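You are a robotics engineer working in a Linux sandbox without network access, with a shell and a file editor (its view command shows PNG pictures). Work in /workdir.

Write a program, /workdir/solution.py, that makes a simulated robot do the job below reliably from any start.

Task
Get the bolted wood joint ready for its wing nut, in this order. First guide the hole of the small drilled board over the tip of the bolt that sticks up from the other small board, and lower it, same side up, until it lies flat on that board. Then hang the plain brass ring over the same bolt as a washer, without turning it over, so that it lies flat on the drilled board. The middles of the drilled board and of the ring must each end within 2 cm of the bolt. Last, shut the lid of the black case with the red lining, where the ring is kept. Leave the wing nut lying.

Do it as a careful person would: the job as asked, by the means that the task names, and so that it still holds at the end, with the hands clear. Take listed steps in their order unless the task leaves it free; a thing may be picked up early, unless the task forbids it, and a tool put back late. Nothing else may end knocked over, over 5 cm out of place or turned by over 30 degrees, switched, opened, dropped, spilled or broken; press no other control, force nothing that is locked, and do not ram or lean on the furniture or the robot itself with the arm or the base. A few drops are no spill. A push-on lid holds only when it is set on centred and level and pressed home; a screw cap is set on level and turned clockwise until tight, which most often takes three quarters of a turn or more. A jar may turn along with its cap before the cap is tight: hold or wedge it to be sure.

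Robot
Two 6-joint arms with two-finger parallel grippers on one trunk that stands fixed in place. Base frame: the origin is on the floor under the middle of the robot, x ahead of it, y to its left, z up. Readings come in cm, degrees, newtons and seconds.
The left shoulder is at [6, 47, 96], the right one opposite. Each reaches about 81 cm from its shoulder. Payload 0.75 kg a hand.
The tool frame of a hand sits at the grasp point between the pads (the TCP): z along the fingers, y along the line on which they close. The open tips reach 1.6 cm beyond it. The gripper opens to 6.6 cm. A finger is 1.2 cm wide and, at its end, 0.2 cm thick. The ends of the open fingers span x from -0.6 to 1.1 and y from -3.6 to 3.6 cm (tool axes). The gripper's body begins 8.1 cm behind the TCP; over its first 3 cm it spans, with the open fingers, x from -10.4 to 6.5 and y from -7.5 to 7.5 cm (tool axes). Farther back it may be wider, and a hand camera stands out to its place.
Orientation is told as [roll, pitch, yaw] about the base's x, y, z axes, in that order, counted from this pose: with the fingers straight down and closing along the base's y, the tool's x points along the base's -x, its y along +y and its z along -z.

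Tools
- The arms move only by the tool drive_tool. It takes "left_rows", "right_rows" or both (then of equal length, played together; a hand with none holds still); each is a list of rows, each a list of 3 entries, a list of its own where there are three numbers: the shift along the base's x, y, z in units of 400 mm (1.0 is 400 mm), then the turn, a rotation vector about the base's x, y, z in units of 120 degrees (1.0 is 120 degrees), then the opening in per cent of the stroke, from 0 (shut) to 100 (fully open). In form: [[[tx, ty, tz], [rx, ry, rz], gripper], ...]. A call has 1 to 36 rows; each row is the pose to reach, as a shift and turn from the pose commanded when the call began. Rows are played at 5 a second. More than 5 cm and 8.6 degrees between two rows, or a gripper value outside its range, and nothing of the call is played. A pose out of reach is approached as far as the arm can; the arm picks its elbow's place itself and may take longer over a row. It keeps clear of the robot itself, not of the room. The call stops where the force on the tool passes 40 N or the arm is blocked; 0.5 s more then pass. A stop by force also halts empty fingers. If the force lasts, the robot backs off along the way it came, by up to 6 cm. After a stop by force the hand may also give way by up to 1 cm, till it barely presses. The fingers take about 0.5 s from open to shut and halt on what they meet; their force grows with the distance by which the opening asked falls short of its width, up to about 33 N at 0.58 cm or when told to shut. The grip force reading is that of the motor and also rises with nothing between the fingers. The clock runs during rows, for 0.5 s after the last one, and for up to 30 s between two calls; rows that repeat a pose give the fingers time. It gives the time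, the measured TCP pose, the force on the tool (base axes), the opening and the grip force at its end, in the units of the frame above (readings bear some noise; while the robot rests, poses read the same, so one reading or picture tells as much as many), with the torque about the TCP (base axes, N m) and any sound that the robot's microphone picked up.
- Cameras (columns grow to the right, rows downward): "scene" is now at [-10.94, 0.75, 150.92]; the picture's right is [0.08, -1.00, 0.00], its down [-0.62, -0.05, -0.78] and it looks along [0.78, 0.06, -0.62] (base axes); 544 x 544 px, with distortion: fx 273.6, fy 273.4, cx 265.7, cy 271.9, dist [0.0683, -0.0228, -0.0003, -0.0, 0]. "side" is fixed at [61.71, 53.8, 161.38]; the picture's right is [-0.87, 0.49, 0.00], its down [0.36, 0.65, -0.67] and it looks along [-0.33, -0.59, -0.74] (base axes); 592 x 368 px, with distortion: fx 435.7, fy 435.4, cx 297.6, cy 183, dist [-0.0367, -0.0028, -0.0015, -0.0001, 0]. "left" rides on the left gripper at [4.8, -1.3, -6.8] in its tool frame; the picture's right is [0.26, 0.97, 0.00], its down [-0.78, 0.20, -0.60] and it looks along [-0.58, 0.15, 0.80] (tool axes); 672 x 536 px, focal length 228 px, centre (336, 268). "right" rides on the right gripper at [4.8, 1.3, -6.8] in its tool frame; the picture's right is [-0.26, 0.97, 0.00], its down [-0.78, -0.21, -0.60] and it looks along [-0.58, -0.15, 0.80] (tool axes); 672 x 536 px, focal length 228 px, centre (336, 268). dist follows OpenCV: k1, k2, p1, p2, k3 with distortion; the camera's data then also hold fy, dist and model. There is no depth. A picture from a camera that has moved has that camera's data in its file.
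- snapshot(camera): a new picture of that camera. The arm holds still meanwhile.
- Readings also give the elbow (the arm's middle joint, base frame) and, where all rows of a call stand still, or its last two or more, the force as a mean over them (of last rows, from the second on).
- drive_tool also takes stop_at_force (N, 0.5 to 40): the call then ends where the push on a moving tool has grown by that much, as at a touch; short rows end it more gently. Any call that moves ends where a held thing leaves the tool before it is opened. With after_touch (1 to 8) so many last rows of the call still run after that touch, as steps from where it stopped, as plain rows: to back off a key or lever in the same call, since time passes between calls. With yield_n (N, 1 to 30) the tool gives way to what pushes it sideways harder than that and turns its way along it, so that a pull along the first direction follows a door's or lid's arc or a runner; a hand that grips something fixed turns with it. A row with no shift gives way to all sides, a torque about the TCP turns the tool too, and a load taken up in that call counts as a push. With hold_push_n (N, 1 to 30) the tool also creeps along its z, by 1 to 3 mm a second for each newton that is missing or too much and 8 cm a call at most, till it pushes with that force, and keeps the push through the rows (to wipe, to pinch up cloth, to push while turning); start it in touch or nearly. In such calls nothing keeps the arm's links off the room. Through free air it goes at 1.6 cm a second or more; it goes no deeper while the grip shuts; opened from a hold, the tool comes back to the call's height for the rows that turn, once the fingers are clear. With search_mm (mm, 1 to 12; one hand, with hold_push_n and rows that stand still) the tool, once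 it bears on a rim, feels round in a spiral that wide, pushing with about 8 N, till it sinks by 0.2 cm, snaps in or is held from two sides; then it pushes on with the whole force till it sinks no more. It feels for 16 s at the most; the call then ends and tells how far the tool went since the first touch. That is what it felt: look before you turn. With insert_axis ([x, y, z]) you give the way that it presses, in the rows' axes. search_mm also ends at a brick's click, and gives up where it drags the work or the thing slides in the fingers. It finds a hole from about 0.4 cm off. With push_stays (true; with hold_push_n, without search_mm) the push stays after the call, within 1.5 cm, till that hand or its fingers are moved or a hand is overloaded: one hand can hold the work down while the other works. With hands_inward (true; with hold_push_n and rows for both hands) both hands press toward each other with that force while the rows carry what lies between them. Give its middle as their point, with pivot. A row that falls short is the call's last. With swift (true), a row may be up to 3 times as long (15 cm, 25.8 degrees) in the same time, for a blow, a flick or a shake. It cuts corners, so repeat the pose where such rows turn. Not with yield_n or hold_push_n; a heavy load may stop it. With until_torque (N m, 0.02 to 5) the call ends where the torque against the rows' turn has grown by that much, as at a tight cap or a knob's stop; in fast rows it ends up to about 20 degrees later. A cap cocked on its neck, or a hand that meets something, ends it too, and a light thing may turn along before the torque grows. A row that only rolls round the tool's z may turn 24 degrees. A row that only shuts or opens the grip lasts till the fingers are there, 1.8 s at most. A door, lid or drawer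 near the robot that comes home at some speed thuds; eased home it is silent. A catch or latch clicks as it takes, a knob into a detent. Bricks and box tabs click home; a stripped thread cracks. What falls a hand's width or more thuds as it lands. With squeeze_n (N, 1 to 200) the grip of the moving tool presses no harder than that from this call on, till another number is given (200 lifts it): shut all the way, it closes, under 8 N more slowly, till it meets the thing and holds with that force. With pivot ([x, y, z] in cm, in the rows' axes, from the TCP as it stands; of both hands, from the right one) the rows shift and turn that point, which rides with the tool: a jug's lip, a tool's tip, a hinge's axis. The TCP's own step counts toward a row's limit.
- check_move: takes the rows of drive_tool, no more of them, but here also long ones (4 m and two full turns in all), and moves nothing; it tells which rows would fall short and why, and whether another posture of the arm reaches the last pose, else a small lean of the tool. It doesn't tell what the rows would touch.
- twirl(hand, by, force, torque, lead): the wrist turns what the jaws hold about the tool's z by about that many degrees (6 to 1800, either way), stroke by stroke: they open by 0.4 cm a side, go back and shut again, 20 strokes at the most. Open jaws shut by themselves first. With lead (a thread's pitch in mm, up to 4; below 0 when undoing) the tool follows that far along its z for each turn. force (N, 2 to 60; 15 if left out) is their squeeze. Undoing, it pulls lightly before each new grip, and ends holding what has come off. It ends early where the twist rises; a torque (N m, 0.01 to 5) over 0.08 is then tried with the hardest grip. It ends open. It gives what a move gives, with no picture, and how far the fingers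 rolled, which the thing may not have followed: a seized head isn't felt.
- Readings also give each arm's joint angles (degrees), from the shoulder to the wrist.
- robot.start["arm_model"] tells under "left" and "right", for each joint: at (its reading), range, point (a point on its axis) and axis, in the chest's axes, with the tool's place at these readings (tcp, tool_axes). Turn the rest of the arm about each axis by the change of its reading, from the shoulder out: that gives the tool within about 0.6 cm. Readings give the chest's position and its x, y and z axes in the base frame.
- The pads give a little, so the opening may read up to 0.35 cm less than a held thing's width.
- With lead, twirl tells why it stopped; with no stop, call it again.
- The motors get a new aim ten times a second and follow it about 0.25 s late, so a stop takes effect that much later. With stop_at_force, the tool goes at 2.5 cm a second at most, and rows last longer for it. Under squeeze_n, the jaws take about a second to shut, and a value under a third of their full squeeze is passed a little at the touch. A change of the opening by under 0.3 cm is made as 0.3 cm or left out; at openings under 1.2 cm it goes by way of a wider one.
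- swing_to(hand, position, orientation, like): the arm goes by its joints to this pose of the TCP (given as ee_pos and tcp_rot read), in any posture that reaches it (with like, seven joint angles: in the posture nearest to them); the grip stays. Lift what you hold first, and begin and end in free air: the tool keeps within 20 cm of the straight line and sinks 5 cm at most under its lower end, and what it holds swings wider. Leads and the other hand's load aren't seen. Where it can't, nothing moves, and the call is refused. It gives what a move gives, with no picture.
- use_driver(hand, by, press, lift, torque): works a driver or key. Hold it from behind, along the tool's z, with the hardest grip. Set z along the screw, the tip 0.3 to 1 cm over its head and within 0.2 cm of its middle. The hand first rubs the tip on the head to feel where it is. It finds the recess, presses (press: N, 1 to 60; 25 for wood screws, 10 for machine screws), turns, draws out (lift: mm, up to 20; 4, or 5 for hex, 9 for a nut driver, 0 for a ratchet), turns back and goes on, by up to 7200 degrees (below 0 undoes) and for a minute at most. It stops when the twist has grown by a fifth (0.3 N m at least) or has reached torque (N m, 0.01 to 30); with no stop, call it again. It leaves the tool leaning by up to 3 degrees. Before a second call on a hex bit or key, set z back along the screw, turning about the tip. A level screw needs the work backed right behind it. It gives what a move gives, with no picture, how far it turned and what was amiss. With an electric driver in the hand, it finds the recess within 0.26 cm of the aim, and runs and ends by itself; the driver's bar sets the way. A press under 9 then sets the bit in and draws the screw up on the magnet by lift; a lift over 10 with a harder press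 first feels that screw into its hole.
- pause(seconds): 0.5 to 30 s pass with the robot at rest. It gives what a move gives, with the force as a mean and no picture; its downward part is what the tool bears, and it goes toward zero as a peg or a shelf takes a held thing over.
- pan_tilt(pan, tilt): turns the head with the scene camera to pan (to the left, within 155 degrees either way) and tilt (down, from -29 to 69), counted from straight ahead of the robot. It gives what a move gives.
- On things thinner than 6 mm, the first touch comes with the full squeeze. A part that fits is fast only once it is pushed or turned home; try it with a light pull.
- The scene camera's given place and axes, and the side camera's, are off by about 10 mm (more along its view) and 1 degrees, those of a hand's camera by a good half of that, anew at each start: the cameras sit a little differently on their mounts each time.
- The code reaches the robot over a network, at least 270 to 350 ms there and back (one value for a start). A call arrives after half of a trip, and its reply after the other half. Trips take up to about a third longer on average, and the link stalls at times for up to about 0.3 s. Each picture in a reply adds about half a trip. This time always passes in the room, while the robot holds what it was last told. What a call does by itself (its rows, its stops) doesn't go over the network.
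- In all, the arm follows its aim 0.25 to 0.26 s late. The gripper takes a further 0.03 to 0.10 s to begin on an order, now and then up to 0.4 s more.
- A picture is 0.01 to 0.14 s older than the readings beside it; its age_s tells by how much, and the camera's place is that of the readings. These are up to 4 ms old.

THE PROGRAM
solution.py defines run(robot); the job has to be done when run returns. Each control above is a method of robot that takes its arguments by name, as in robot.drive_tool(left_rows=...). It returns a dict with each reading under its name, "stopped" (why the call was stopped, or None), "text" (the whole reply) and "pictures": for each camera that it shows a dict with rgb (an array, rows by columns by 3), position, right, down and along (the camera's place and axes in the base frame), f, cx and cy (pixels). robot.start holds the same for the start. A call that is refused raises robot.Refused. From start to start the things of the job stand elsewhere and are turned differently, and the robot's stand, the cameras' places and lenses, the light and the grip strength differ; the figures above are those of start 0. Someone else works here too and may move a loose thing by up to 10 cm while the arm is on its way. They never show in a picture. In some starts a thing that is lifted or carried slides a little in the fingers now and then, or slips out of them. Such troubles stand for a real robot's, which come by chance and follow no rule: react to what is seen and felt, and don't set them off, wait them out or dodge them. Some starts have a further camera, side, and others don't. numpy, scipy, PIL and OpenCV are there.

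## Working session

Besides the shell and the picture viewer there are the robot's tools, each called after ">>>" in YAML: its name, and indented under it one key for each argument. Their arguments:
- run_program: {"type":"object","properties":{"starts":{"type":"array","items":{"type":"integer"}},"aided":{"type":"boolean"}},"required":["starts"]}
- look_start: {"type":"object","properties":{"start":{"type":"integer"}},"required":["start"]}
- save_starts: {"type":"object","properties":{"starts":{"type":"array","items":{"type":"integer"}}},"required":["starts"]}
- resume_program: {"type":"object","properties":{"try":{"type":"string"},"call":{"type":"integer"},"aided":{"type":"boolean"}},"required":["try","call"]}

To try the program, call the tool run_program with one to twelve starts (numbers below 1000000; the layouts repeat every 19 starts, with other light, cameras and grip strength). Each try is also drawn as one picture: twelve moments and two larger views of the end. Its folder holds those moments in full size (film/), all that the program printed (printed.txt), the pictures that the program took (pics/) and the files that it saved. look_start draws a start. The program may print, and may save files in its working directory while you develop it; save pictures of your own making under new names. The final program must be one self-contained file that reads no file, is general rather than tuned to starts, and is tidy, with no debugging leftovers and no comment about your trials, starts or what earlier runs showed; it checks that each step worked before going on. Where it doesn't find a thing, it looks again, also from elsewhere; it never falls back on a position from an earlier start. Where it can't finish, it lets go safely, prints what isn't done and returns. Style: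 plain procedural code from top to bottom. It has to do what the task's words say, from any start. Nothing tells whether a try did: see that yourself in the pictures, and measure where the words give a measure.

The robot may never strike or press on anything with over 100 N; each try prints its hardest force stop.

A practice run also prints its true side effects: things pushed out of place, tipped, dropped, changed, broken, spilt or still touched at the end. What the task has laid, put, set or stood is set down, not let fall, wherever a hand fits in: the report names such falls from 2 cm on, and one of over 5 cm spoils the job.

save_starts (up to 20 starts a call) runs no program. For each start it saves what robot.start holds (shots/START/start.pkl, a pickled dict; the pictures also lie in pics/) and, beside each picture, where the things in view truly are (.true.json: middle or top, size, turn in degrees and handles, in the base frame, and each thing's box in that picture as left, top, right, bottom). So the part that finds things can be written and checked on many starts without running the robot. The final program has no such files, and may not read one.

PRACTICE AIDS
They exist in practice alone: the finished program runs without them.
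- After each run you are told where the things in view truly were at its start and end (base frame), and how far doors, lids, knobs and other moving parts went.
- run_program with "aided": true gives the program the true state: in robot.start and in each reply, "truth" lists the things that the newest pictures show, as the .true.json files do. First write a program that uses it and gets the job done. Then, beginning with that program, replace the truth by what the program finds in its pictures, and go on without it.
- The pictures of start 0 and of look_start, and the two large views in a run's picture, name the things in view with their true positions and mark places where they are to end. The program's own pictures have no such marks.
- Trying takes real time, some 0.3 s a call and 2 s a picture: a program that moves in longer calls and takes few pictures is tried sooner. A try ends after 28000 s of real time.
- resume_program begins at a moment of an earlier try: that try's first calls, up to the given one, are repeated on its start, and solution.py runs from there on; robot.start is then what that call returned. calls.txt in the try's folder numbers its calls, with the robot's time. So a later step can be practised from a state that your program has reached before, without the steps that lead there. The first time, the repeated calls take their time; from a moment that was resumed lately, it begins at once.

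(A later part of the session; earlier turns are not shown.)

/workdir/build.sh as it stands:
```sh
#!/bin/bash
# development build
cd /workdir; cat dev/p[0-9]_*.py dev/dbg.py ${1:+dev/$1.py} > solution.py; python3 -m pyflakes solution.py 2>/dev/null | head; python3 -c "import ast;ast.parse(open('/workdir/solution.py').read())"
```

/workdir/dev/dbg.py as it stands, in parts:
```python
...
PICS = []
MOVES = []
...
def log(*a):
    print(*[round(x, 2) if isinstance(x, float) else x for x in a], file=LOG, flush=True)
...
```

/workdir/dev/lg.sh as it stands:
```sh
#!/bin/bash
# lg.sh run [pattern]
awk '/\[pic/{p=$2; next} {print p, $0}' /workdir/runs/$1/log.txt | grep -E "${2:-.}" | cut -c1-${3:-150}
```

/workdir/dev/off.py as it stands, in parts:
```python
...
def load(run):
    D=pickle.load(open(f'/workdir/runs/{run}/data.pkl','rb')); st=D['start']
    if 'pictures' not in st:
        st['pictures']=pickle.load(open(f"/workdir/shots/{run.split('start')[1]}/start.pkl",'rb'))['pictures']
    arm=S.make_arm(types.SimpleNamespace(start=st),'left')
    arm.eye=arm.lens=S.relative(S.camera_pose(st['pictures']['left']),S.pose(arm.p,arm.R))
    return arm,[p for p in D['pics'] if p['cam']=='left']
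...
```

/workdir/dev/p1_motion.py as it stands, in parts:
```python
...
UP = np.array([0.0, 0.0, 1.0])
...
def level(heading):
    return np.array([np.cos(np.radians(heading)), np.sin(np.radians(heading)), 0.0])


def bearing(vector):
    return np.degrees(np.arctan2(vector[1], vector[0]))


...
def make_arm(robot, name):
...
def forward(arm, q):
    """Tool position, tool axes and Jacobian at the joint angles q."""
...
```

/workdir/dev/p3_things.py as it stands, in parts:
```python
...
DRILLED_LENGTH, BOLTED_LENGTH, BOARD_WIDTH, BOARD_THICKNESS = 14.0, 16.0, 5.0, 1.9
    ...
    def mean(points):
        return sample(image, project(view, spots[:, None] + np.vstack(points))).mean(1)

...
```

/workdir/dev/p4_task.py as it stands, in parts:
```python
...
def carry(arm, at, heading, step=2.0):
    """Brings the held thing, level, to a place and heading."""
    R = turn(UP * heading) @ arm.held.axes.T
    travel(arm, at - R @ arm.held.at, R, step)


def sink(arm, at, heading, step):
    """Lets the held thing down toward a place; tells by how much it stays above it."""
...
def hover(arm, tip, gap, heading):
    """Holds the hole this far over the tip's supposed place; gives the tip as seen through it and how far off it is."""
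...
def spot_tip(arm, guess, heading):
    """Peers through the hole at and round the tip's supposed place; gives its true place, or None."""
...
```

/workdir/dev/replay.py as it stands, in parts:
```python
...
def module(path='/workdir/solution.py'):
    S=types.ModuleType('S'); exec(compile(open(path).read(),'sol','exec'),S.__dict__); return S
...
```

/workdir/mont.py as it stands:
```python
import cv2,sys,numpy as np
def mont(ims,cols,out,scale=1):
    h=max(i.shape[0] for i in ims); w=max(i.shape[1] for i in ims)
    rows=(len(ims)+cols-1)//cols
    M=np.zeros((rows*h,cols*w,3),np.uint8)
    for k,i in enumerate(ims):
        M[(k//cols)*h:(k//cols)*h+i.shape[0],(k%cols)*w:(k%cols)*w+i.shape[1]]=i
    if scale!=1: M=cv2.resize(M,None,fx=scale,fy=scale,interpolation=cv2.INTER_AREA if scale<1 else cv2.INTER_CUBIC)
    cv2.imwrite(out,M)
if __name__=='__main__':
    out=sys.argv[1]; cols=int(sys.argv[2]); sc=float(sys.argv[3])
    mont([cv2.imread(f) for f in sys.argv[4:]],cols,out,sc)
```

>>> run_program:
  starts: [144,142,147]
  aided: true

```text
start 144: the program ran to its end; ended at 172 s after 99 calls; force stops 0; side effects: none; picture: runs/049_start144/film.png
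truly, at the start (base frame, cm): drilled board middle [38.6, 25.2, 80.9], turned -90.0 degrees; board with bolt middle [41.0, 10.3, 83.1], turned 103.0 degrees; brass ring middle [37.9, -10.3, 85.4], turned -90.0 degrees; red-lined case lid middle [52.7, -15.4, 92.2], turned to 104.0 degrees (shut 0.0, open 104.0); cleaner spray trigger middle [41.7, -30.1, 102.6], turned to -0.0 degrees (shut 0.0, open 22.0); buffing pad middle [37.9, -10.3, 82.9], turned -90.0 degrees; weed control spray trigger middle [50.9, -29.5, 102.6], turned to -0.0 degrees (shut 0.0, open 22.0); cleaner spray bottle middle [39.3, -32.8, 93.5], turned -132.0 degrees; red-lined case middle [42.0, -14.8, 82.5], turned -93.0 degrees; coiled black cable middle [43.8, -18.4, 81.6]; weed control spray bottle middle [48.5, -32.2, 93.5], turned -132.0 degrees; glue bottle cap middle [30.8, -48.3, 91.1], turned -150.0 degrees; small screwdriver middle [52.7, 31.2, 82.0], turned -2.0 degrees; wing nut middle [57.0, 13.0, 81.0], turned -90.0 degrees; smoked plastic case lid middle [69.9, -12.1, 104.3], turned to -0.0 degrees (shut 0.0, open 100.0); pliers handle middle [48.7, 33.6, 80.4], turned to 0.0 degrees (shut 0.0, open 30.0)
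truly, at the end (base frame, cm): drilled board middle [41.2, 10.0, 82.8], turned -110.0 degrees; board with bolt middle [41.1, 10.0, 83.1], turned 103.0 degrees; brass ring middle [41.5, 9.9, 84.2], turned -72.0 degrees; red-lined case lid middle [41.9, -14.8, 86.2], turned to -0.0 degrees (shut 0.0, open 104.0); buffing pad middle [37.9, -10.3, 82.9], turned -90.0 degrees; cleaner spray trigger middle [41.7, -30.1, 102.6], turned to -0.0 degrees (shut 0.0, open 22.0); red-lined case middle [42.0, -14.8, 82.5], turned -93.0 degrees; coiled black cable middle [43.8, -18.5, 81.6]; cleaner spray bottle middle [39.3, -32.8, 93.5], turned -132.0 degrees; weed control spray bottle middle [48.5, -32.2, 93.5], turned -132.0 degrees; small screwdriver middle [52.7, 31.2, 82.0], turned -2.0 degrees; 50 mm bolt middle [59.9, -16.6, 80.9], turned -75.0 degrees; wing nut middle [57.0, 13.0, 81.0], turned -90.0 degrees; 40 mm bolt middle [59.7, -6.8, 80.9], turned -75.0 degrees; pliers handle middle [48.7, 33.6, 80.4], turned to 0.0 degrees (shut 0.0, open 30.0); pliers middle [48.5, 35.5, 80.4], turned -12.0 degrees
truly, parts that move: red-lined case lid turns from 0 (shut) to 104 (open) degrees: 104 at the start, -0 to 104 on the way, -0 at the end; cleaner spray trigger turns from 0 (shut) to 22 (open) degrees: -0 at the start, -0 to -0 on the way, -0 at the end; weed control spray trigger turns from 0 (shut) to 22 (open) degrees: -0 at the start, -0 to -0 on the way, -0 at the end; smoked plastic case lid turns from 0 (shut) to 100 (open) degrees: -0 at the start, -0 to -0 on the way, -0 at the end; pliers handle turns from 0 (shut) to 30 (open) degrees: 0 at the start, 0 to 0 on the way, 0 at the end; clear storage box lid turns from 0 (shut) to 100 (open) degrees: -0 at the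 start, -0 to -0 on the way, -0 at the end; parts organiser lid turns from 0 (shut) to 92 (open) degrees: -0 at the start, -0 to -0 on the way, -0 at the end

start 142: the program ran to its end; ended at 202 s after 119 calls; force stops 0; side effects: none; picture: runs/049_start142/film.png
truly, at the start (base frame, cm): drilled board middle [55.5, 15.3, 80.9], turned -90.0 degrees; board with bolt middle [46.2, 0.6, 83.1], turned 58.0 degrees; brass ring middle [42.9, -15.3, 85.4], turned -90.0 degrees; red-lined case lid middle [57.7, -20.4, 92.2], turned to 104.0 degrees (shut 0.0, open 104.0); cleaner spray trigger middle [46.7, -35.1, 102.6], turned to -0.0 degrees (shut 0.0, open 22.0); weed control spray trigger middle [55.9, -34.5, 102.6], turned to -0.0 degrees (shut 0.0, open 22.0); cleaner spray bottle middle [44.3, -37.8, 93.5], turned -132.0 degrees; buffing pad middle [42.9, -15.3, 82.9], turned -90.0 degrees; red-lined case middle [47.0, -19.8, 82.5], turned -93.0 degrees; coiled black cable middle [48.8, -23.4, 81.6]; weed control spray bottle middle [53.5, -37.2, 93.5], turned -132.0 degrees; glue bottle cap middle [35.8, -53.3, 91.1], turned -150.0 degrees; small screwdriver middle [57.7, 26.2, 82.0], turned -2.0 degrees; pliers handle middle [53.7, 28.6, 80.4], turned to 0.0 degrees (shut 0.0, open 30.0); wing nut middle [62.0, 8.0, 81.0], turned -90.0 degrees
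truly, at the end (base frame, cm): drilled board middle [46.3, 0.6, 82.8], turned -112.0 degrees; board with bolt middle [46.2, 0.7, 83.1], turned 58.0 degrees; brass ring middle [46.0, 0.7, 84.2], turned -76.0 degrees; red-lined case lid middle [47.0, -19.8, 86.2], turned to -0.0 degrees (shut 0.0, open 104.0); buffing pad middle [43.0, -15.3, 82.9], turned -90.0 degrees; cleaner spray trigger middle [46.7, -35.1, 102.6], turned to -0.0 degrees (shut 0.0, open 22.0); red-lined case middle [47.1, -19.8, 82.5], turned -93.0 degrees; coiled black cable middle [48.9, -23.5, 81.6]; cleaner spray bottle middle [44.3, -37.8, 93.5], turned -132.0 degrees; weed control spray trigger middle [55.9, -34.5, 102.6], turned to -0.0 degrees (shut 0.0, open 22.0); weed control spray bottle middle [53.5, -37.2, 93.5], turned -132.0 degrees; small screwdriver middle [57.7, 26.2, 82.0], turned -2.0 degrees; wing nut middle [62.0, 8.0, 81.0], turned -90.0 degrees; pliers handle middle [53.7, 28.6, 80.4], turned to 0.0 degrees (shut 0.0, open 30.0); pliers middle [53.5, 30.5, 80.4], turned -12.0 degrees; bent chrome tube middle [62.7, 25.3, 81.1], turned -106.0 degrees
truly, parts that move: red-lined case lid turns from 0 (shut) to 104 (open) degrees: 104 at the start, -0 to 104 on the way, -0 at the end; cleaner spray trigger turns from 0 (shut) to 22 (open) degrees: -0 at the start, -0 to -0 on the way, -0 at the end; weed control spray trigger turns from 0 (shut) to 22 (open) degrees: -0 at the start, -0 to -0 on the way, -0 at the end; pliers handle turns from 0 (shut) to 30 (open) degrees: 0 at the start, 0 to 0 on the way, 0 at the end; oilstone box lid turns from 0 (shut) to 108 (open) degrees: 108 at the start, 108 to 108 on the way, 108 at the end; parts organiser lid turns from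 0 (shut) to 92 (open) degrees: -0 at the start, -0 to -0 on the way, -0 at the end; smoked plastic case lid turns from 0 (shut) to 100 (open) degrees: -0 at the start, -0 to -0 on the way, -0 at the end; clear storage box lid turns from 0 (shut) to 100 (open) degrees: -0 at the start, -0 to -0 on the way, -0 at the end
mount_board: the thing slipped out of the fingers
check_board: the drilled board is not on the bolt

start 147: the program ran to its end; ended at 170 s after 95 calls; force stops 0; side effects: none; picture: runs/049_start147/film.png
truly, at the start (base frame, cm): drilled board middle [42.0, 21.2, 80.9], turned -90.0 degrees; board with bolt middle [43.1, 7.4, 83.1], turned -95.0 degrees; brass ring middle [37.9, -10.3, 85.4], turned -90.0 degrees; red-lined case lid middle [52.7, -15.4, 92.2], turned to 104.0 degrees (shut 0.0, open 104.0); cleaner spray trigger middle [41.7, -30.1, 102.6], turned to -0.0 degrees (shut 0.0, open 22.0); weed control spray trigger middle [50.9, -29.5, 102.6], turned to -0.0 degrees (shut 0.0, open 22.0); cleaner spray bottle middle [39.3, -32.8, 93.5], turned -132.0 degrees; buffing pad middle [37.9, -10.3, 82.9], turned -90.0 degrees; red-lined case middle [42.0, -14.8, 82.5], turned -93.0 degrees; weed control spray bottle middle [48.5, -32.2, 93.5], turned -132.0 degrees; coiled black cable middle [43.8, -18.4, 81.6]; glue bottle cap middle [30.8, -48.3, 91.1], turned -150.0 degrees; smoked plastic case lid middle [69.9, -12.1, 104.3], turned to -0.0 degrees (shut 0.0, open 100.0); smoked plastic case middle [70.0, -12.1, 101.0], turned -90.0 degrees; glue bottle middle [30.8, -48.3, 86.2], turned -150.0 degrees; putty tin middle [41.3, -53.5, 90.8], turned -150.0 degrees
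truly, at the end (base frame, cm): drilled board middle [43.1, 7.6, 82.8], turned -110.0 degrees; board with bolt middle [43.1, 7.5, 83.1], turned -95.0 degrees; brass ring middle [43.3, 7.4, 84.2], turned -71.0 degrees; red-lined case lid middle [42.1, -14.8, 86.2], turned to -0.0 degrees (shut 0.0, open 104.0); buffing pad middle [38.0, -10.3, 82.9], turned -90.0 degrees; cleaner spray trigger middle [41.7, -30.1, 102.6], turned to -0.0 degrees (shut 0.0, open 22.0); red-lined case middle [42.1, -14.8, 82.5], turned -93.0 degrees; coiled black cable middle [43.9, -18.4, 81.6]; cleaner spray bottle middle [39.3, -32.8, 93.5], turned -132.0 degrees; weed control spray trigger middle [50.9, -29.5, 102.6], turned to -0.0 degrees (shut 0.0, open 22.0); weed control spray bottle middle [48.5, -32.2, 93.5], turned -132.0 degrees; small screwdriver middle [52.7, 31.2, 82.0], turned -2.0 degrees; wing nut middle [57.0, 13.0, 81.0], turned -90.0 degrees; pliers handle middle [48.7, 33.6, 80.4], turned to 0.0 degrees (shut 0.0, open 30.0); pliers middle [48.5, 35.5, 80.4], turned -12.0 degrees; bent chrome tube middle [57.6, 30.3, 81.1], turned -106.0 degrees
truly, parts that move: red-lined case lid turns from 0 (shut) to 104 (open) degrees: 104 at the start, -0 to 104 on the way, -0 at the end; cleaner spray trigger turns from 0 (shut) to 22 (open) degrees: -0 at the start, -0 to -0 on the way, -0 at the end; weed control spray trigger turns from 0 (shut) to 22 (open) degrees: -0 at the start, -0 to -0 on the way, -0 at the end; smoked plastic case lid turns from 0 (shut) to 100 (open) degrees: -0 at the start, -0 to -0 on the way, -0 at the end; pliers handle turns from 0 (shut) to 30 (open) degrees: 0 at the start, 0 to 0 on the way, 0 at the end; parts organiser lid turns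 from 0 (shut) to 92 (open) degrees: -0 at the start, -0 to -0 on the way, -0 at the end; clear storage box lid turns from 0 (shut) to 100 (open) degrees: -0 at the start, -0 to -0 on the way, -0 at the end
```

```bash
cd /workdir && cp dev/final_048.txt solution.py; for s in 144 142 147; do echo == $s; dev/lg.sh 049_start$s 'hover|sink|TROUBLE|lower' 170; done
```

```text
== 144
11   hover 2.0 [ 0.03 -0.19  1.64] None ('true', array([ 0.1 ,  0.8 , -1.65]), 1)
12   hover 2.0 [ 0.2  -0.21  2.31] [-0.29  0.05 -0.  ] ('true', array([-0.3 ,  0.  , -2.35]), 0)
13   hover 1.1 [0.01 0.15 1.12] [-0.   -0.17 -0.  ] ('true', array([ 0.  , -0.2 , -1.15]), 0)
14   hover 0.85 [-0.02 -0.09  0.85] [-0.01  0.09 -0.  ] ('true', array([ 0.  ,  0.1 , -0.85]), 1)
14   sink [-0.05  0.11 -0.2 ] [-0.9, -0.2, 5.5] None
15   sink [-0.12 -0.01  0.13] [-2.9, 1.3, 4.8] None
16   sink [ 0.1  -0.09  0.38] [0.5, -3.4, 10.4] None
16   lower -0.02 ('true', array([0.1 , 0.  , 1.45]), 0)
24   sink [ 0.15 -0.15  0.75] [0.4, -1.5, 11.4] None
24   lower 0.35 ('true', array([-0.1 ,  0.  ,  4.35]), 0)
== 142
10 TROUBLE mount_board the thing slipped out of the fingers 41.6 [55.92 15.83 89.1 ] 0.0  {'name': 'drilled board', 'centre': [55.8, 15.2, 80.9], 'size': [5.0, 14.0, 1.9]
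12 TROUBLE check_board the drilled board is not on the bolt 47.9 [55.92 15.95 93.6 ] 6.55  {'name': 'drilled board', 'centre': [55.8, 15.2, 80.9], 'size': [5.0, 14.0, 1.9
19   hover 2.0 [ 0.08 -0.05  1.31] [-0.15  0.31 -0.  ] ('true', array([-0.1 ,  0.3 , -1.15]), 3)
20   hover 1.1 [-0.04  0.12  1.27] [-0.08 -0.19 -0.  ] ('true', array([-0.1 , -0.2 , -1.15]), 0)
21   hover 0.85 [0.24 0.01 0.96] [-0.24  0.02 -0.  ] ('true', array([-0.2 ,  0.  , -0.75]), 0)
22   hover 0.65 [ 0.09 -0.01  0.77] [-0.08 -0.02 -0.  ] ('true', array([-0.1 ,  0.  , -0.65]), 0)
22   sink [-0.11  0.08  0.06] [4.1, -5.5, 5.3] None
23   sink [-0.07  0.16 -0.26] [-0.4, 0.0, 4.3] None
24   sink [ 0.07 -0.01  0.54] [5.4, -7.9, 9.9] None
24   lower 0.14 ('true', array([-0.1 ,  0.  ,  1.95]), 0)
32   sink [ 0.16 -0.11  0.32] [1.2, -2.4, 5.1] None
32   lower -0.08 ('true', array([-0.1 ,  0.1 ,  4.35]), 0)
== 147
11   hover 2.0 [-0.   -0.07  1.95] [ 0.04 -0.11 -0.  ] ('true', array([ 0.  , -0.2 , -2.05]), 0)
12   hover 1.1 [-0.08  0.05  1.15] [ 0.08 -0.05 -0.  ] ('true', array([ 0.  , -0.1 , -1.25]), 1)
12   sink [-0.02 -0.09  0.05] [1.4, -1.2, 4.7] None
13   sink [ 0.01 -0.11 -0.  ] [0.7, -2.5, 4.4] None
14   sink [-0.05  0.18  0.34] [-1.8, -0.5, 7.5] None
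14   lower -0.06 ('true', array([0.  , 0.1 , 1.45]), 0)
22   sink [ 0.17 -0.24  0.96] [0.4, -1.3, 9.6] None
22   lower 0.56 ('true', array([ 0.  , -0.1 ,  4.35]), 0)
```

```bash
cd /workdir/dev && ls ../runs/*/data.pkl | cut -d/ -f3 | cut -c1-3 | uniq -c | tail -30 | tr '\n' ' '; cat > t52.py <<'E'
from replay import *
import collections
S=module()
rows=[]
for f in sorted(glob.glob('/workdir/runs/0[234]*/data.pkl')):
    try: D=pickle.load(open(f,'rb'))
    except Exception as e: continue
    if 'moves' not in D or 'arm_model' not in D['start']: continue
    arm=S.make_arm(types.SimpleNamespace(start=D['start']),'left')
    M=[m for m in D['moves'] if m[0]=='left']
    out=[]
    for i,m in enumerate(M):
        if m[9]=='sink' and M[i-1][9]!='sink':
            p0,p1,pe=(S.forward(arm,q)[0] for q in (m[1],m[2],m[5]))
            if abs(p0[2]-p1[2])<2.6 and m[6]>=4 and abs(p0[2]-p1[2])/m[6]<0.27:
                e=pe-p1; out.append((round(p0[2]-p1[2]-0.7,2),*np.round(e,2))); rows.append((p0[2]-p1[2]-0.7,*e,*(p1-p0)[:2]))
    if len(out)>1: print(f.split('/')[-2],[tuple(map(float,o)) for o in out])
R=np.array(rows); print(len(R),'fail',(R[:,3]>0.45).sum())
ok=R[R[:,3]<0.45]; bad=R[R[:,3]>=0.45]
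print('ok mean',ok.mean(0),'sd',ok.std(0)); print('bad mean',bad.mean(0),'sd',bad.std(0))
for lo,hi in ((0,0.7),(0.7,0.9),(0.9,1.1),(1.1,1.3),(1.3,3)):
    k=(R[:,0]>=lo)&(R[:,0]<hi); print(lo,hi,k.sum(),(R[k,3]>0.45).sum())
E
python t52.py
```

```text
      1 002       4 003       8 005       3 006       3 007       2 009       2 010       3 011       3 012      12 013      12 014      12 015      12 016       4 017      12 018       1 020       2 021       8 022       4 023       6 026       3 027      10 029       5 030       8 031       3 034       3 037       3 049 Traceback (most recent call last):
  File "/workdir/dev/t52.py", line 18, in <module>
    R=np.array(rows); print(len(R),'fail',(R[:,3]>0.45).sum())
                                           ~^^^^^
IndexError: too many indices for array: array is 1-dimensional, but 2 were indexed
```

```bash
cd /workdir/dev && python - <<'E'
import pickle,collections
for f in ('049_start144','031_start*','029_start*','022_start*','018_start*'):
    import glob
    f=sorted(glob.glob(f'/workdir/runs/{f}/data.pkl'))[0]
    D=pickle.load(open(f,'rb')); print(f,list(D),collections.Counter(m[9] for m in D.get('moves',[])))
E
```

```text
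/workdir/runs/049_start144/data.pkl ['pics', 'start', 'moves'] Counter({'rise': 10, 'close_in': 8, 'carry': 8, 'shut_lid': 8, 'set_up': 7, 'step_back': 3, 'turn_to_lid': 3, '<genexpr>': 2, 'set_down': 2, 'sight_case': 2, 'straddle_lid': 2, 'watch_case': 1, 'sight_rim': 1, 'ease_down': 1, 'press_home': 1})
/workdir/runs/031_start0/data.pkl ['pics', 'start', 'moves'] Counter({'carry': 13, 'close_in': 10, 'set_up': 8, 'rise': 7, 'search': 2, '<genexpr>': 2, 'set_down': 1, 'step_back': 1})
/workdir/runs/029_start0/data.pkl ['pics', 'start', 'moves'] Counter({'close_in': 51, 'rise': 34, 'step_back': 26, 'carry': 12, 'sight_case': 12, 'search': 11, 'set_up': 8, '<genexpr>': 2, 'set_down': 1})
/workdir/runs/022_start0/data.pkl ['pics', 'start', 'moves'] Counter({'carry': 17, 'set_up': 8, 'close_in': 8, 'rise': 6, '<genexpr>': 6, 'search': 1, 'set_down': 1, 'step_back': 1})
/workdir/runs/018_start42/data.pkl ['pics', 'start', 'moves'] Counter({'carry': 27, 'rise': 10, 'close_in': 8, 'shut_lid': 8, 'set_up': 7, '<genexpr>': 7, 'turn_to_lid': 4, 'set_down': 2, 'step_back': 2, 'sight_case': 2, 'straddle_lid': 2, 'search': 1, 'watch_case': 1, 'sight_rim': 1, 'ease_down': 1, 'press_home': 1})
```

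```bash
cd /workdir/dev && sed -i "s/m\[9\]=='sink' and M\[i-1\]\[9\]!='sink'/m[9]=='<genexpr>' and M[i-1][9]!='<genexpr>'/; s/runs\/0\[234\]\*/runs\/0[1234]*/" t52.py && python t52.py
```

```text
014_start20 [(0.89, 0.03, 0.04, 0.67), (0.59, -0.17, 0.18, -0.37)]
014_start28 [(0.61, 0.03, 0.11, 0.75), (0.82, -0.18, 0.14, -0.17)]
014_start34 [(0.92, 0.23, -0.09, 0.76), (0.83, -0.08, 0.07, -0.2)]
014_start52 [(0.75, -0.03, 0.1, 0.57), (0.72, -0.2, 0.1, -0.04)]
015_start23 [(0.79, 0.12, -0.18, 0.88), (0.85, 0.19, -0.11, 0.87), (0.66, -0.04, 0.04, -0.17)]
015_start25 [(0.63, 0.03, -0.27, 0.76), (0.71, -0.04, 0.11, 0.25)]
015_start27 [(1.02, 0.01, 0.04, 0.62), (0.81, 0.2, -0.21, 0.59), (1.04, 0.2, 0.0, 0.5), (0.92, -0.08, 0.06, 0.06)]
015_start29 [(0.92, 0.26, -0.08, 0.64), (0.79, 0.05, -0.02, 0.24)]
016_start32 [(1.16, -0.02, 0.08, 0.73), (0.34, -0.04, 0.12, -0.24)]
016_start38 [(0.96, 0.14, -0.12, 0.61), (0.99, 0.14, -0.02, 0.52), (1.02, -0.07, 0.08, -0.05)]
016_start40 [(0.64, 0.29, -0.34, 0.7), (0.71, 0.04, -0.04, 0.69), (0.72, -0.04, -0.0, -0.0)]
016_start42 [(0.69, 0.19, -0.25, 0.81), (0.98, 0.1, -0.22, 0.8), (0.71, 0.22, -0.17, 0.8), (0.48, -0.15, 0.14, -0.3)]
017_start39 [(0.52, 0.24, -0.14, 0.73), (0.93, 0.13, 0.1, 0.75), (0.94, 0.01, 0.08, 0.74), (0.86, 0.17, -0.14, 0.75), (1.32, -0.02, 0.09, 0.73), (0.97, -0.13, 0.16, 0.09)]
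017_start41 [(1.03, 0.07, 0.06, 0.56), (0.85, 0.12, 0.04, 0.57), (0.84, 0.09, -0.05, 0.58), (0.41, -0.04, 0.07, 0.14)]
018_start42 [(1.06, 0.18, -0.15, 0.86), (1.04, 0.1, -0.03, 0.85), (0.97, 0.11, -0.27, 0.83), (1.08, 0.14, -0.06, 0.86), (1.04, 0.15, -0.13, 0.85), (0.94, -0.11, 0.03, 0.0)]
018_start46 [(0.68, 0.22, -0.02, 0.62), (1.33, -0.03, -0.04, 0.09)]
018_start48 [(0.88, 0.11, -0.02, 0.59), (1.15, 0.04, -0.06, 0.57), (1.26, 0.16, -0.17, 0.6), (1.46, -0.04, -0.0, -0.05)]
022_start0 [(1.19, 0.12, -0.19, 0.65), (1.02, 0.13, -0.26, 0.67), (1.04, 0.08, -0.17, 0.66), (0.99, 0.1, -0.17, 0.66), (0.73, -0.08, 0.0, 0.11)]
023_start11 [(0.69, 0.21, -0.2, 0.66), (1.24, -0.0, 0.15, -0.09)]
023_start9 [(1.23, 0.19, -0.04, 0.81), (1.47, -0.05, 0.04, -0.03)]
027_start11 [(0.64, 0.14, 0.0, 0.69), (1.37, -0.09, 0.08, -0.03)]
027_start16 [(0.79, 0.12, -0.26, 1.09), (0.75, -0.04, 0.09, 0.15)]
029_start18 [(1.22, 0.2, -0.22, 0.76), (1.63, -0.17, 0.22, -0.34)]
029_start8 [(1.41, 0.03, 0.11, 0.58), (1.41, -0.04, 0.07, -0.01)]
030_start10 [(1.03, 0.12, -0.1, 0.56), (1.33, -0.18, 0.01, 0.01)]
031_start2 [(0.71, 0.19, -0.22, 0.72), (0.83, 0.12, -0.26, 0.7), (1.09, 0.12, -0.01, 0.7), (1.22, -0.09, -0.01, -0.09)]
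034_start97 [(0.66, 0.14, -0.22, 0.75), (0.87, 0.18, -0.26, 0.69), (0.78, 0.33, -0.22, 0.69), (1.0, 0.03, -0.18, 0.7), (1.16, -0.02, -0.19, 0.7), (1.02, 0.01, 0.01, 0.21)]
034_start99 [(0.75, -0.0, -0.26, 0.85), (0.78, 0.16, -0.29, 0.86), (0.79, 0.11, -0.28, 0.84), (0.62, 0.1, -0.25, 0.86), (0.66, 0.17, -0.24, 0.86), (0.72, 0.12, -0.25, 0.86), (0.81, -0.17, 0.1, -0.05)]
155 fail 61
ok mean [ 0.94 -0.06  0.05  0.02  0.01 -0.02] sd [0.27 0.06 0.07 0.15 0.07 0.07]
bad mean [ 0.9   0.12 -0.12  0.72  0.   -0.02] sd [0.2  0.08 0.12 0.11 0.07 0.08]
0 0.7 27 11
0.7 0.9 50 20
0.9 1.1 41 21
1.1 1.3 23 7
1.3 3 14 2
```

```bash
cd /workdir && cat > dev/exp14.py <<'E'

SINK_LOOK = False
VARIANTS = [('A', 0, 0.25, 0), ('in08', 0.08, 0.25, 0), ('in16', 0.16, 0.25, 0), ('slow', 0, 0.1, 0), ('two', 0, 0.25, 1), ('fast', 0, 0.5, 0)]
class Quit(Exception): pass
def thread(arm, guess, heading):
    n = 0
    for _ in range(60):
        name, inw, step, two = VARIANTS[n % len(VARIANTS)]
        tip = spot_tip(arm, guess, heading)
        if tip is None:
            return None
        for gap in (1.1, 0.85, 0.65, 0.5):
            guess = tip
            tip, off = hover(arm, guess, gap, heading)
            if tip is None or off < 0.15:
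                break
        if off < 0.15:
            inward = level(bearing(arm.shoulder - tip)); B = np.c_[inward, np.cross(UP, inward), UP]
            def rel(): return (arm.p + arm.R @ arm.held.at - tip - BOARD_THICKNESS * UP) @ B
            r0 = rel(); r1 = r0
            if two:
                sink(arm, tip + (BOARD_THICKNESS + 0.25) * UP, heading, step); r1 = rel()
            above = sink(arm, tip + inw * inward + (BOARD_THICKNESS - 0.7) * UP, heading, step)
            log('EXP', name, int(above < 0.45), *np.round(np.r_[r0, r1, rel()], 3).tolist())
            n += 1
            if above < 0.45:
                carry(arm, tip + (BOARD_THICKNESS + 1.2) * UP, heading, step=0.4)
            if n == 36: break
    raise Quit()
_run2 = run
def run(robot):
    try: _run2(robot)
    except Quit: pass
def dump(robot): del PICS[:], MOVES[:]
E
./build.sh exp14
```

```text
(no output)
```

>>> run_program:
  starts: [97,99,42,39,144,48]

```text
start 97: the program ran to its end; ended at 436 s after 345 calls; force stops 0; side effects: lap board is still touched; picture: runs/050_start97/film.png
truly, at the start (base frame, cm): drilled board middle [42.2, 16.3, 80.9], turned -90.0 degrees; board with bolt middle [39.2, 4.8, 83.1], turned 30.0 degrees; brass ring middle [37.9, -15.3, 85.4], turned -90.0 degrees; red-lined case lid middle [52.7, -20.4, 92.2], turned to 104.0 degrees (shut 0.0, open 104.0); cleaner spray trigger middle [41.7, -35.1, 102.6], turned to -0.0 degrees (shut 0.0, open 22.0); weed control spray trigger middle [50.9, -34.5, 102.6], turned to -0.0 degrees (shut 0.0, open 22.0); cleaner spray bottle middle [39.3, -37.8, 93.5], turned -132.0 degrees; buffing pad middle [37.9, -15.3, 82.9], turned -90.0 degrees; red-lined case middle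 [42.0, -19.8, 82.5], turned -93.0 degrees; weed control spray bottle middle [48.5, -37.2, 93.5], turned -132.0 degrees; coiled black cable middle [43.8, -23.4, 81.6]; glue bottle cap middle [30.8, -53.3, 91.1], turned -150.0 degrees; wing nut middle [57.0, 8.0, 81.0], turned -90.0 degrees; small screwdriver middle [52.7, 26.2, 82.0], turned -2.0 degrees; smoked plastic case lid middle [69.9, -17.1, 104.3], turned to -0.0 degrees (shut 0.0, open 100.0); 30 mm bolt middle [59.6, -2.0, 80.9], turned -75.0 degrees
truly, at the end (base frame, cm): drilled board middle [37.7, 5.3, 87.2], turned -114.0 degrees; board with bolt middle [37.6, 5.6, 83.1], turned 30.0 degrees; brass ring middle [37.9, -15.3, 85.4], turned -90.0 degrees; red-lined case lid middle [52.7, -20.4, 92.2], turned to 104.0 degrees (shut 0.0, open 104.0); wing nut middle [57.0, 8.0, 81.0], turned -90.0 degrees; buffing pad middle [37.9, -15.3, 82.9], turned -90.0 degrees; 30 mm bolt middle [59.6, -2.0, 80.9], turned -75.0 degrees; small screwdriver middle [52.7, 26.2, 82.0], turned -2.0 degrees; cleaner spray trigger middle [41.7, -35.1, 102.6], turned to -0.0 degrees (shut 0.0, open 22.0); red-lined case middle [42.0, -19.8, 82.5], turned -93.0 degrees; pliers handle middle [48.7, 28.6, 80.4], turned to 0.0 degrees (shut 0.0, open 30.0); 30 mm bolt middle [63.3, -1.9, 80.9], turned -115.0 degrees; pliers middle [48.5, 30.5, 80.4], turned -12.0 degrees; bent chrome tube middle [57.6, 25.3, 81.1], turned -106.0 degrees; 40 mm bolt middle [59.7, -11.8, 80.9], turned -75.0 degrees; coiled black cable middle [43.8, -23.4, 81.6]
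truly, parts that move: red-lined case lid turns from 0 (shut) to 104 (open) degrees: 104 at the start, 104 to 104 on the way, 104 at the end; cleaner spray trigger turns from 0 (shut) to 22 (open) degrees: -0 at the start, -0 to -0 on the way, -0 at the end; weed control spray trigger turns from 0 (shut) to 22 (open) degrees: -0 at the start, -0 to -0 on the way, -0 at the end; smoked plastic case lid turns from 0 (shut) to 100 (open) degrees: -0 at the start, -0 to -0 on the way, -0 at the end; pliers handle turns from 0 (shut) to 30 (open) degrees: 0 at the start, 0 to 0 on the way, 0 at the end

start 99: the program ran to its end; ended at 431 s after 338 calls; force stops 0; side effects: lap board is still touched; picture: runs/050_start99/film.png
truly, at the start (base frame, cm): drilled board middle [41.4, 21.0, 80.9], turned -90.0 degrees; board with bolt middle [39.1, 6.2, 83.1], turned -84.0 degrees; brass ring middle [37.9, -15.3, 85.4], turned -90.0 degrees; red-lined case lid middle [52.7, -20.4, 92.2], turned to 104.0 degrees (shut 0.0, open 104.0); cleaner spray trigger middle [41.7, -35.1, 102.6], turned to -0.0 degrees (shut 0.0, open 22.0); weed control spray trigger middle [50.9, -34.5, 102.6], turned to -0.0 degrees (shut 0.0, open 22.0); buffing pad middle [37.9, -15.3, 82.9], turned -90.0 degrees; cleaner spray bottle middle [39.3, -37.8, 93.5], turned -132.0 degrees; red-lined case middle [42.0, -19.8, 82.5], turned -93.0 degrees; coiled black cable middle [43.8, -23.4, 81.6]; weed control spray bottle middle [48.5, -37.2, 93.5], turned -132.0 degrees; smoked plastic case lid middle [69.9, -17.2, 104.3], turned to -0.0 degrees (shut 0.0, open 100.0); small screwdriver middle [52.7, 26.2, 82.0], turned -2.0 degrees; glue bottle cap middle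 [30.8, -53.3, 91.1], turned -150.0 degrees; wing nut middle [57.0, 8.0, 81.0], turned -90.0 degrees; smoked plastic case middle [70.0, -17.2, 101.0], turned -90.0 degrees
truly, at the end (base frame, cm): drilled board middle [39.3, 7.1, 88.3], turned -114.0 degrees; board with bolt middle [39.3, 7.1, 83.1], turned -84.0 degrees; brass ring middle [37.9, -15.3, 85.4], turned -90.0 degrees; red-lined case lid middle [52.7, -20.4, 92.2], turned to 104.0 degrees (shut 0.0, open 104.0); wing nut middle [57.0, 8.0, 81.0], turned -90.0 degrees; small screwdriver middle [52.7, 26.2, 82.0], turned -2.0 degrees; buffing pad middle [37.9, -15.3, 82.9], turned -90.0 degrees; cleaner spray trigger middle [41.7, -35.1, 102.6], turned to -0.0 degrees (shut 0.0, open 22.0); pliers handle middle [48.7, 28.6, 80.4], turned to 0.0 degrees (shut 0.0, open 30.0); bent chrome tube middle [57.7, 25.3, 81.1], turned -106.0 degrees; pliers middle [48.5, 30.5, 80.4], turned -12.0 degrees; red-lined case middle [42.0, -19.8, 82.5], turned -93.0 degrees; weed control spray trigger middle [50.9, -34.5, 102.6], turned to -0.0 degrees (shut 0.0, open 22.0); cleaner spray bottle middle [39.3, -37.8, 93.5], turned -132.0 degrees; coiled black cable middle [43.8, -23.4, 81.6]; glue bottle cap middle [30.8, -53.3, 91.1], turned -150.0 degrees
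truly, parts that move: red-lined case lid turns from 0 (shut) to 104 (open) degrees: 104 at the start, 104 to 104 on the way, 104 at the end; cleaner spray trigger turns from 0 (shut) to 22 (open) degrees: -0 at the start, -0 to -0 on the way, -0 at the end; weed control spray trigger turns from 0 (shut) to 22 (open) degrees: -0 at the start, -0 to -0 on the way, -0 at the end; smoked plastic case lid turns from 0 (shut) to 100 (open) degrees: -0 at the start, -0 to -0 on the way, -0 at the end; pliers handle turns from 0 (shut) to 30 (open) degrees: 0 at the start, 0 to 0 on the way, 0 at the end; oilstone box lid turns from 0 (shut) to 108 (open) degrees: 108 at the start, 108 to 108 on the way, 108 at the end; hand drill crank turns from 0 (shut) to 360 (open) degrees: 0 at the start, 0 to 0 on the way, 0 at the end; hand drill chuck turns from 0 (shut) to 360 (open) degrees: 0 at the start, 0 to 0 on the way, 0 at the end

start 42: the program ran to its end; ended at 396 s after 304 calls; force stops 0; side effects: lap board is still touched; picture: runs/050_start42/film.png
truly, at the start (base frame, cm): drilled board middle [41.4, 21.0, 80.9], turned -90.0 degrees; board with bolt middle [39.1, 6.2, 83.1], turned -84.0 degrees; brass ring middle [37.9, -15.3, 85.4], turned -90.0 degrees; red-lined case lid middle [52.7, -20.4, 92.2], turned to 104.0 degrees (shut 0.0, open 104.0); cleaner spray trigger middle [41.7, -35.1, 102.6], turned to -0.0 degrees (shut 0.0, open 22.0); weed control spray trigger middle [50.9, -34.5, 102.6], turned to -0.0 degrees (shut 0.0, open 22.0); cleaner spray bottle middle [39.3, -37.8, 93.5], turned -132.0 degrees; buffing pad middle [37.9, -15.3, 82.9], turned -90.0 degrees; red-lined case middle [42.0, -19.8, 82.5],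 turned -93.0 degrees; coiled black cable middle [43.8, -23.4, 81.6]; weed control spray bottle middle [48.5, -37.2, 93.5], turned -132.0 degrees; glue bottle cap middle [30.8, -53.3, 91.1], turned -150.0 degrees; wing nut middle [57.0, 8.0, 81.0], turned -90.0 degrees; smoked plastic case lid middle [69.9, -17.1, 104.3], turned to -0.0 degrees (shut 0.0, open 100.0); small screwdriver middle [52.7, 26.2, 82.0], turned -2.0 degrees; glue bottle middle [30.8, -53.3, 86.2], turned -150.0 degrees
truly, at the end (base frame, cm): drilled board middle [38.9, 6.5, 88.1], turned -114.0 degrees; board with bolt middle [38.9, 6.4, 83.1], turned -84.0 degrees; brass ring middle [37.9, -15.3, 85.4], turned -90.0 degrees; red-lined case lid middle [52.7, -20.4, 92.2], turned to 104.0 degrees (shut 0.0, open 104.0); wing nut middle [57.0, 8.0, 81.0], turned -90.0 degrees; buffing pad middle [37.9, -15.3, 82.9], turned -90.0 degrees; small screwdriver middle [52.7, 26.2, 82.0], turned -2.0 degrees; cleaner spray trigger middle [41.7, -35.1, 102.6], turned to -0.0 degrees (shut 0.0, open 22.0); pliers handle middle [48.7, 28.6, 80.4], turned to 0.0 degrees (shut 0.0, open 30.0); pliers middle [48.5, 30.5, 80.4], turned -12.0 degrees; bent chrome tube middle [57.6, 25.3, 81.1], turned -106.0 degrees; red-lined case middle [42.0, -19.8, 82.5], turned -93.0 degrees; coiled black cable middle [43.8, -23.4, 81.6]; weed control spray trigger middle [50.9, -34.5, 102.6], turned to -0.0 degrees (shut 0.0, open 22.0); cleaner spray bottle middle [39.3, -37.8, 93.5], turned -132.0 degrees; glue bottle cap middle [30.8, -53.3, 91.1], turned -150.0 degrees
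truly, parts that move: red-lined case lid turns from 0 (shut) to 104 (open) degrees: 104 at the start, 104 to 104 on the way, 104 at the end; cleaner spray trigger turns from 0 (shut) to 22 (open) degrees: -0 at the start, -0 to -0 on the way, -0 at the end; weed control spray trigger turns from 0 (shut) to 22 (open) degrees: -0 at the start, -0 to -0 on the way, -0 at the end; smoked plastic case lid turns from 0 (shut) to 100 (open) degrees: -0 at the start, -0 to -0 on the way, -0 at the end; pliers handle turns from 0 (shut) to 30 (open) degrees: 0 at the start, 0 to 0 on the way, 0 at the end

start 39: the program ran to its end; ended at 458 s after 339 calls; force stops 0; side effects: lap board is still touched; picture: runs/050_start39/film.png
truly, at the start (base frame, cm): drilled board middle [44.2, 20.6, 80.9], turned -90.0 degrees; board with bolt middle [49.9, 4.2, 83.1], turned -50.0 degrees; brass ring middle [42.9, -15.3, 85.4], turned -90.0 degrees; red-lined case lid middle [57.7, -20.4, 92.2], turned to 104.0 degrees (shut 0.0, open 104.0); cleaner spray trigger middle [46.7, -35.1, 102.6], turned to -0.0 degrees (shut 0.0, open 22.0); buffing pad middle [42.9, -15.3, 82.9], turned -90.0 degrees; weed control spray trigger middle [55.9, -34.5, 102.6], turned to -0.0 degrees (shut 0.0, open 22.0); cleaner spray bottle middle [44.3, -37.8, 93.5], turned -132.0 degrees; red-lined case middle [47.0, -19.8, 82.5], turned -93.0 degrees; coiled black cable middle [48.8, -23.4, 81.6]; weed control spray bottle middle [53.5, -37.2, 93.5], turned -132.0 degrees; glue bottle cap middle [35.8, -53.3, 91.1], turned -150.0 degrees; small screwdriver middle [57.7, 26.2, 82.0], turned -2.0 degrees; glue bottle middle [35.8, -53.3, 86.2], turned -150.0 degrees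; smoked plastic case lid middle [74.9, -17.1, 104.3], turned to -0.0 degrees (shut 0.0, open 100.0)
truly, at the end (base frame, cm): drilled board middle [50.3, 4.7, 87.2], turned -108.0 degrees; board with bolt middle [50.1, 4.8, 83.1], turned -50.0 degrees; brass ring middle [42.9, -15.3, 85.4], turned -90.0 degrees; red-lined case lid middle [57.7, -20.4, 92.2], turned to 104.0 degrees (shut 0.0, open 104.0); wing nut middle [62.0, 8.0, 81.0], turned -90.0 degrees; 30 mm bolt middle [64.6, -2.0, 80.9], turned -75.0 degrees; 30 mm bolt middle [68.3, -1.9, 80.9], turned -115.0 degrees; buffing pad middle [42.9, -15.3, 82.9], turned -90.0 degrees; small screwdriver middle [57.7, 26.2, 82.0], turned -2.0 degrees; 40 mm bolt middle [64.7, -11.8, 80.9], turned -75.0 degrees; bent chrome tube middle [62.6, 25.3, 81.1], turned -106.0 degrees; pliers handle middle [53.7, 28.6, 80.4], turned to 0.0 degrees (shut 0.0, open 30.0); 40 mm bolt middle [68.1, -11.7, 80.9], turned -115.0 degrees; red-lined case middle [47.0, -19.8, 82.5], turned -93.0 degrees; pliers middle [53.5, 30.5, 80.4], turned -12.0 degrees; coiled black cable middle [48.8, -23.4, 81.6]
truly, parts that move: red-lined case lid turns from 0 (shut) to 104 (open) degrees: 104 at the start, 104 to 104 on the way, 104 at the end; cleaner spray trigger turns from 0 (shut) to 22 (open) degrees: -0 at the start, -0 to -0 on the way, -0 at the end; weed control spray trigger turns from 0 (shut) to 22 (open) degrees: -0 at the start, -0 to -0 on the way, -0 at the end; smoked plastic case lid turns from 0 (shut) to 100 (open) degrees: -0 at the start, -0 to -0 on the way, -0 at the end; pliers handle turns from 0 (shut) to 30 (open) degrees: 0 at the start, 0 to 0 on the way, 0 at the end; oilstone box lid turns from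 0 (shut) to 108 (open) degrees: 108 at the start, 108 to 108 on the way, 108 at the end
mount_board: the hand could not close in
check_board: the drilled board is not on the bolt

start 144: the program ran to its end; ended at 539 s after 390 calls; force stops 0; side effects: lap board is still touched; picture: runs/050_start144/film.png
truly, at the start (base frame, cm): drilled board middle [38.6, 25.2, 80.9], turned -90.0 degrees; board with bolt middle [41.0, 10.3, 83.1], turned 103.0 degrees; brass ring middle [37.9, -10.3, 85.4], turned -90.0 degrees; red-lined case lid middle [52.7, -15.4, 92.2], turned to 104.0 degrees (shut 0.0, open 104.0); cleaner spray trigger middle [41.7, -30.1, 102.6], turned to -0.0 degrees (shut 0.0, open 22.0); buffing pad middle [37.9, -10.3, 82.9], turned -90.0 degrees; weed control spray trigger middle [50.9, -29.5, 102.6], turned to -0.0 degrees (shut 0.0, open 22.0); cleaner spray bottle middle [39.3, -32.8, 93.5], turned -132.0 degrees; red-lined case middle [42.0, -14.8, 82.5], turned -93.0 degrees; coiled black cable middle [43.8, -18.4, 81.6]; weed control spray bottle middle [48.5, -32.2, 93.5], turned -132.0 degrees; glue bottle cap middle [30.8, -48.3, 91.1], turned -150.0 degrees; small screwdriver middle [52.7, 31.2, 82.0], turned -2.0 degrees; wing nut middle [57.0, 13.0, 81.0], turned -90.0 degrees; smoked plastic case lid middle [69.9, -12.1, 104.3], turned to -0.0 degrees (shut 0.0, open 100.0); pliers handle middle [48.7, 33.6, 80.4], turned to 0.0 degrees (shut 0.0, open 30.0)
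truly, at the end (base frame, cm): drilled board middle [41.2, 11.0, 88.1], turned -110.0 degrees; board with bolt middle [41.1, 11.2, 83.1], turned 103.0 degrees; brass ring middle [37.9, -10.3, 85.4], turned -90.0 degrees; red-lined case lid middle [52.7, -15.4, 92.2], turned to 104.0 degrees (shut 0.0, open 104.0); wing nut middle [57.0, 13.0, 81.0], turned -90.0 degrees; 30 mm bolt middle [59.6, 3.0, 80.9], turned -75.0 degrees; buffing pad middle [37.9, -10.3, 82.9], turned -90.0 degrees; cleaner spray trigger middle [41.7, -30.1, 102.6], turned to -0.0 degrees (shut 0.0, open 22.0); small screwdriver middle [52.7, 31.2, 82.0], turned -2.0 degrees; pliers handle middle [48.7, 33.6, 80.4], turned to 0.0 degrees (shut 0.0, open 30.0); 30 mm bolt middle [63.3, 3.1, 80.9], turned -115.0 degrees; bent chrome tube middle [57.6, 30.3, 81.1], turned -106.0 degrees; pliers middle [48.5, 35.5, 80.4], turned -12.0 degrees; red-lined case middle [42.0, -14.8, 82.5], turned -93.0 degrees; 40 mm bolt middle [59.7, -6.8, 80.9], turned -75.0 degrees; 40 mm bolt middle [63.1, -6.7, 80.9], turned -115.0 degrees
truly, parts that move: red-lined case lid turns from 0 (shut) to 104 (open) degrees: 104 at the start, 104 to 104 on the way, 104 at the end; cleaner spray trigger turns from 0 (shut) to 22 (open) degrees: -0 at the start, -0 to -0 on the way, -0 at the end; weed control spray trigger turns from 0 (shut) to 22 (open) degrees: -0 at the start, -0 to -0 on the way, -0 at the end; smoked plastic case lid turns from 0 (shut) to 100 (open) degrees: -0 at the start, -0 to -0 on the way, -0 at the end; pliers handle turns from 0 (shut) to 30 (open) degrees: 0 at the start, 0 to 0 on the way, 0 at the end
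mount_board: the thing slipped out of the fingers
check_board: the drilled board is not on the bolt

start 48: the program ran to its end; ended at 414 s after 286 calls; force stops 0; side effects: lap board is still touched; picture: runs/050_start48/film.png
truly, at the start (base frame, cm): drilled board middle [44.2, 18.6, 80.9], turned -90.0 degrees; board with bolt middle [47.0, 3.2, 83.1], turned -7.0 degrees; brass ring middle [42.9, -15.3, 85.4], turned -90.0 degrees; red-lined case lid middle [57.7, -20.4, 92.2], turned to 104.0 degrees (shut 0.0, open 104.0); cleaner spray trigger middle [46.7, -35.1, 102.6], turned to -0.0 degrees (shut 0.0, open 22.0); buffing pad middle [42.9, -15.3, 82.9], turned -90.0 degrees; weed control spray trigger middle [55.9, -34.5, 102.6], turned to -0.0 degrees (shut 0.0, open 22.0); cleaner spray bottle middle [44.3, -37.8, 93.5], turned -132.0 degrees; red-lined case middle [47.0, -19.8, 82.5], turned -93.0 degrees; coiled black cable middle [48.8, -23.4, 81.6]; weed control spray bottle middle [53.5, -37.2, 93.5], turned -132.0 degrees; glue bottle cap middle [35.8, -53.3, 91.1], turned -150.0 degrees; glue bottle middle [35.8, -53.3, 86.2], turned -150.0 degrees; small screwdriver middle [57.7, 26.2, 82.0], turned -2.0 degrees
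truly, at the end (base frame, cm): drilled board middle [47.9, 3.2, 87.2], turned -110.0 degrees; board with bolt middle [47.6, 3.3, 83.1], turned -7.0 degrees; brass ring middle [42.9, -15.3, 85.4], turned -90.0 degrees; red-lined case lid middle [57.7, -20.4, 92.2], turned to 104.0 degrees (shut 0.0, open 104.0); wing nut middle [62.0, 8.0, 81.0], turned -90.0 degrees; buffing pad middle [42.9, -15.3, 82.9], turned -90.0 degrees; red-lined case middle [47.0, -19.8, 82.5], turned -93.0 degrees; small screwdriver middle [57.7, 26.2, 82.0], turned -2.0 degrees; pliers handle middle [53.7, 28.6, 80.4], turned to 0.0 degrees (shut 0.0, open 30.0); bent chrome tube middle [62.6, 25.3, 81.1], turned -106.0 degrees; coiled black cable middle [48.8, -23.4, 81.6]; pliers middle [53.5, 30.5, 80.4], turned -12.0 degrees; cleaner spray trigger middle [46.7, -35.1, 102.6], turned to -0.0 degrees (shut 0.0, open 22.0); parts organiser lid middle [75.3, -16.8, 87.8], turned to -0.0 degrees (shut 0.0, open 92.0); parts organiser middle [75.3, -16.8, 83.4], turned -90.0 degrees; cleaner spray bottle middle [44.3, -37.8, 93.5], turned -132.0 degrees
truly, parts that move: red-lined case lid turns from 0 (shut) to 104 (open) degrees: 104 at the start, 104 to 104 on the way, 104 at the end; cleaner spray trigger turns from 0 (shut) to 22 (open) degrees: -0 at the start, -0 to -0 on the way, -0 at the end; weed control spray trigger turns from 0 (shut) to 22 (open) degrees: -0 at the start, -0 to -0 on the way, -0 at the end; pliers handle turns from 0 (shut) to 30 (open) degrees: 0 at the start, 0 to 0 on the way, 0 at the end; parts organiser lid turns from 0 (shut) to 92 (open) degrees: -0 at the start, -0 to -0 on the way, -0 at the end
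```

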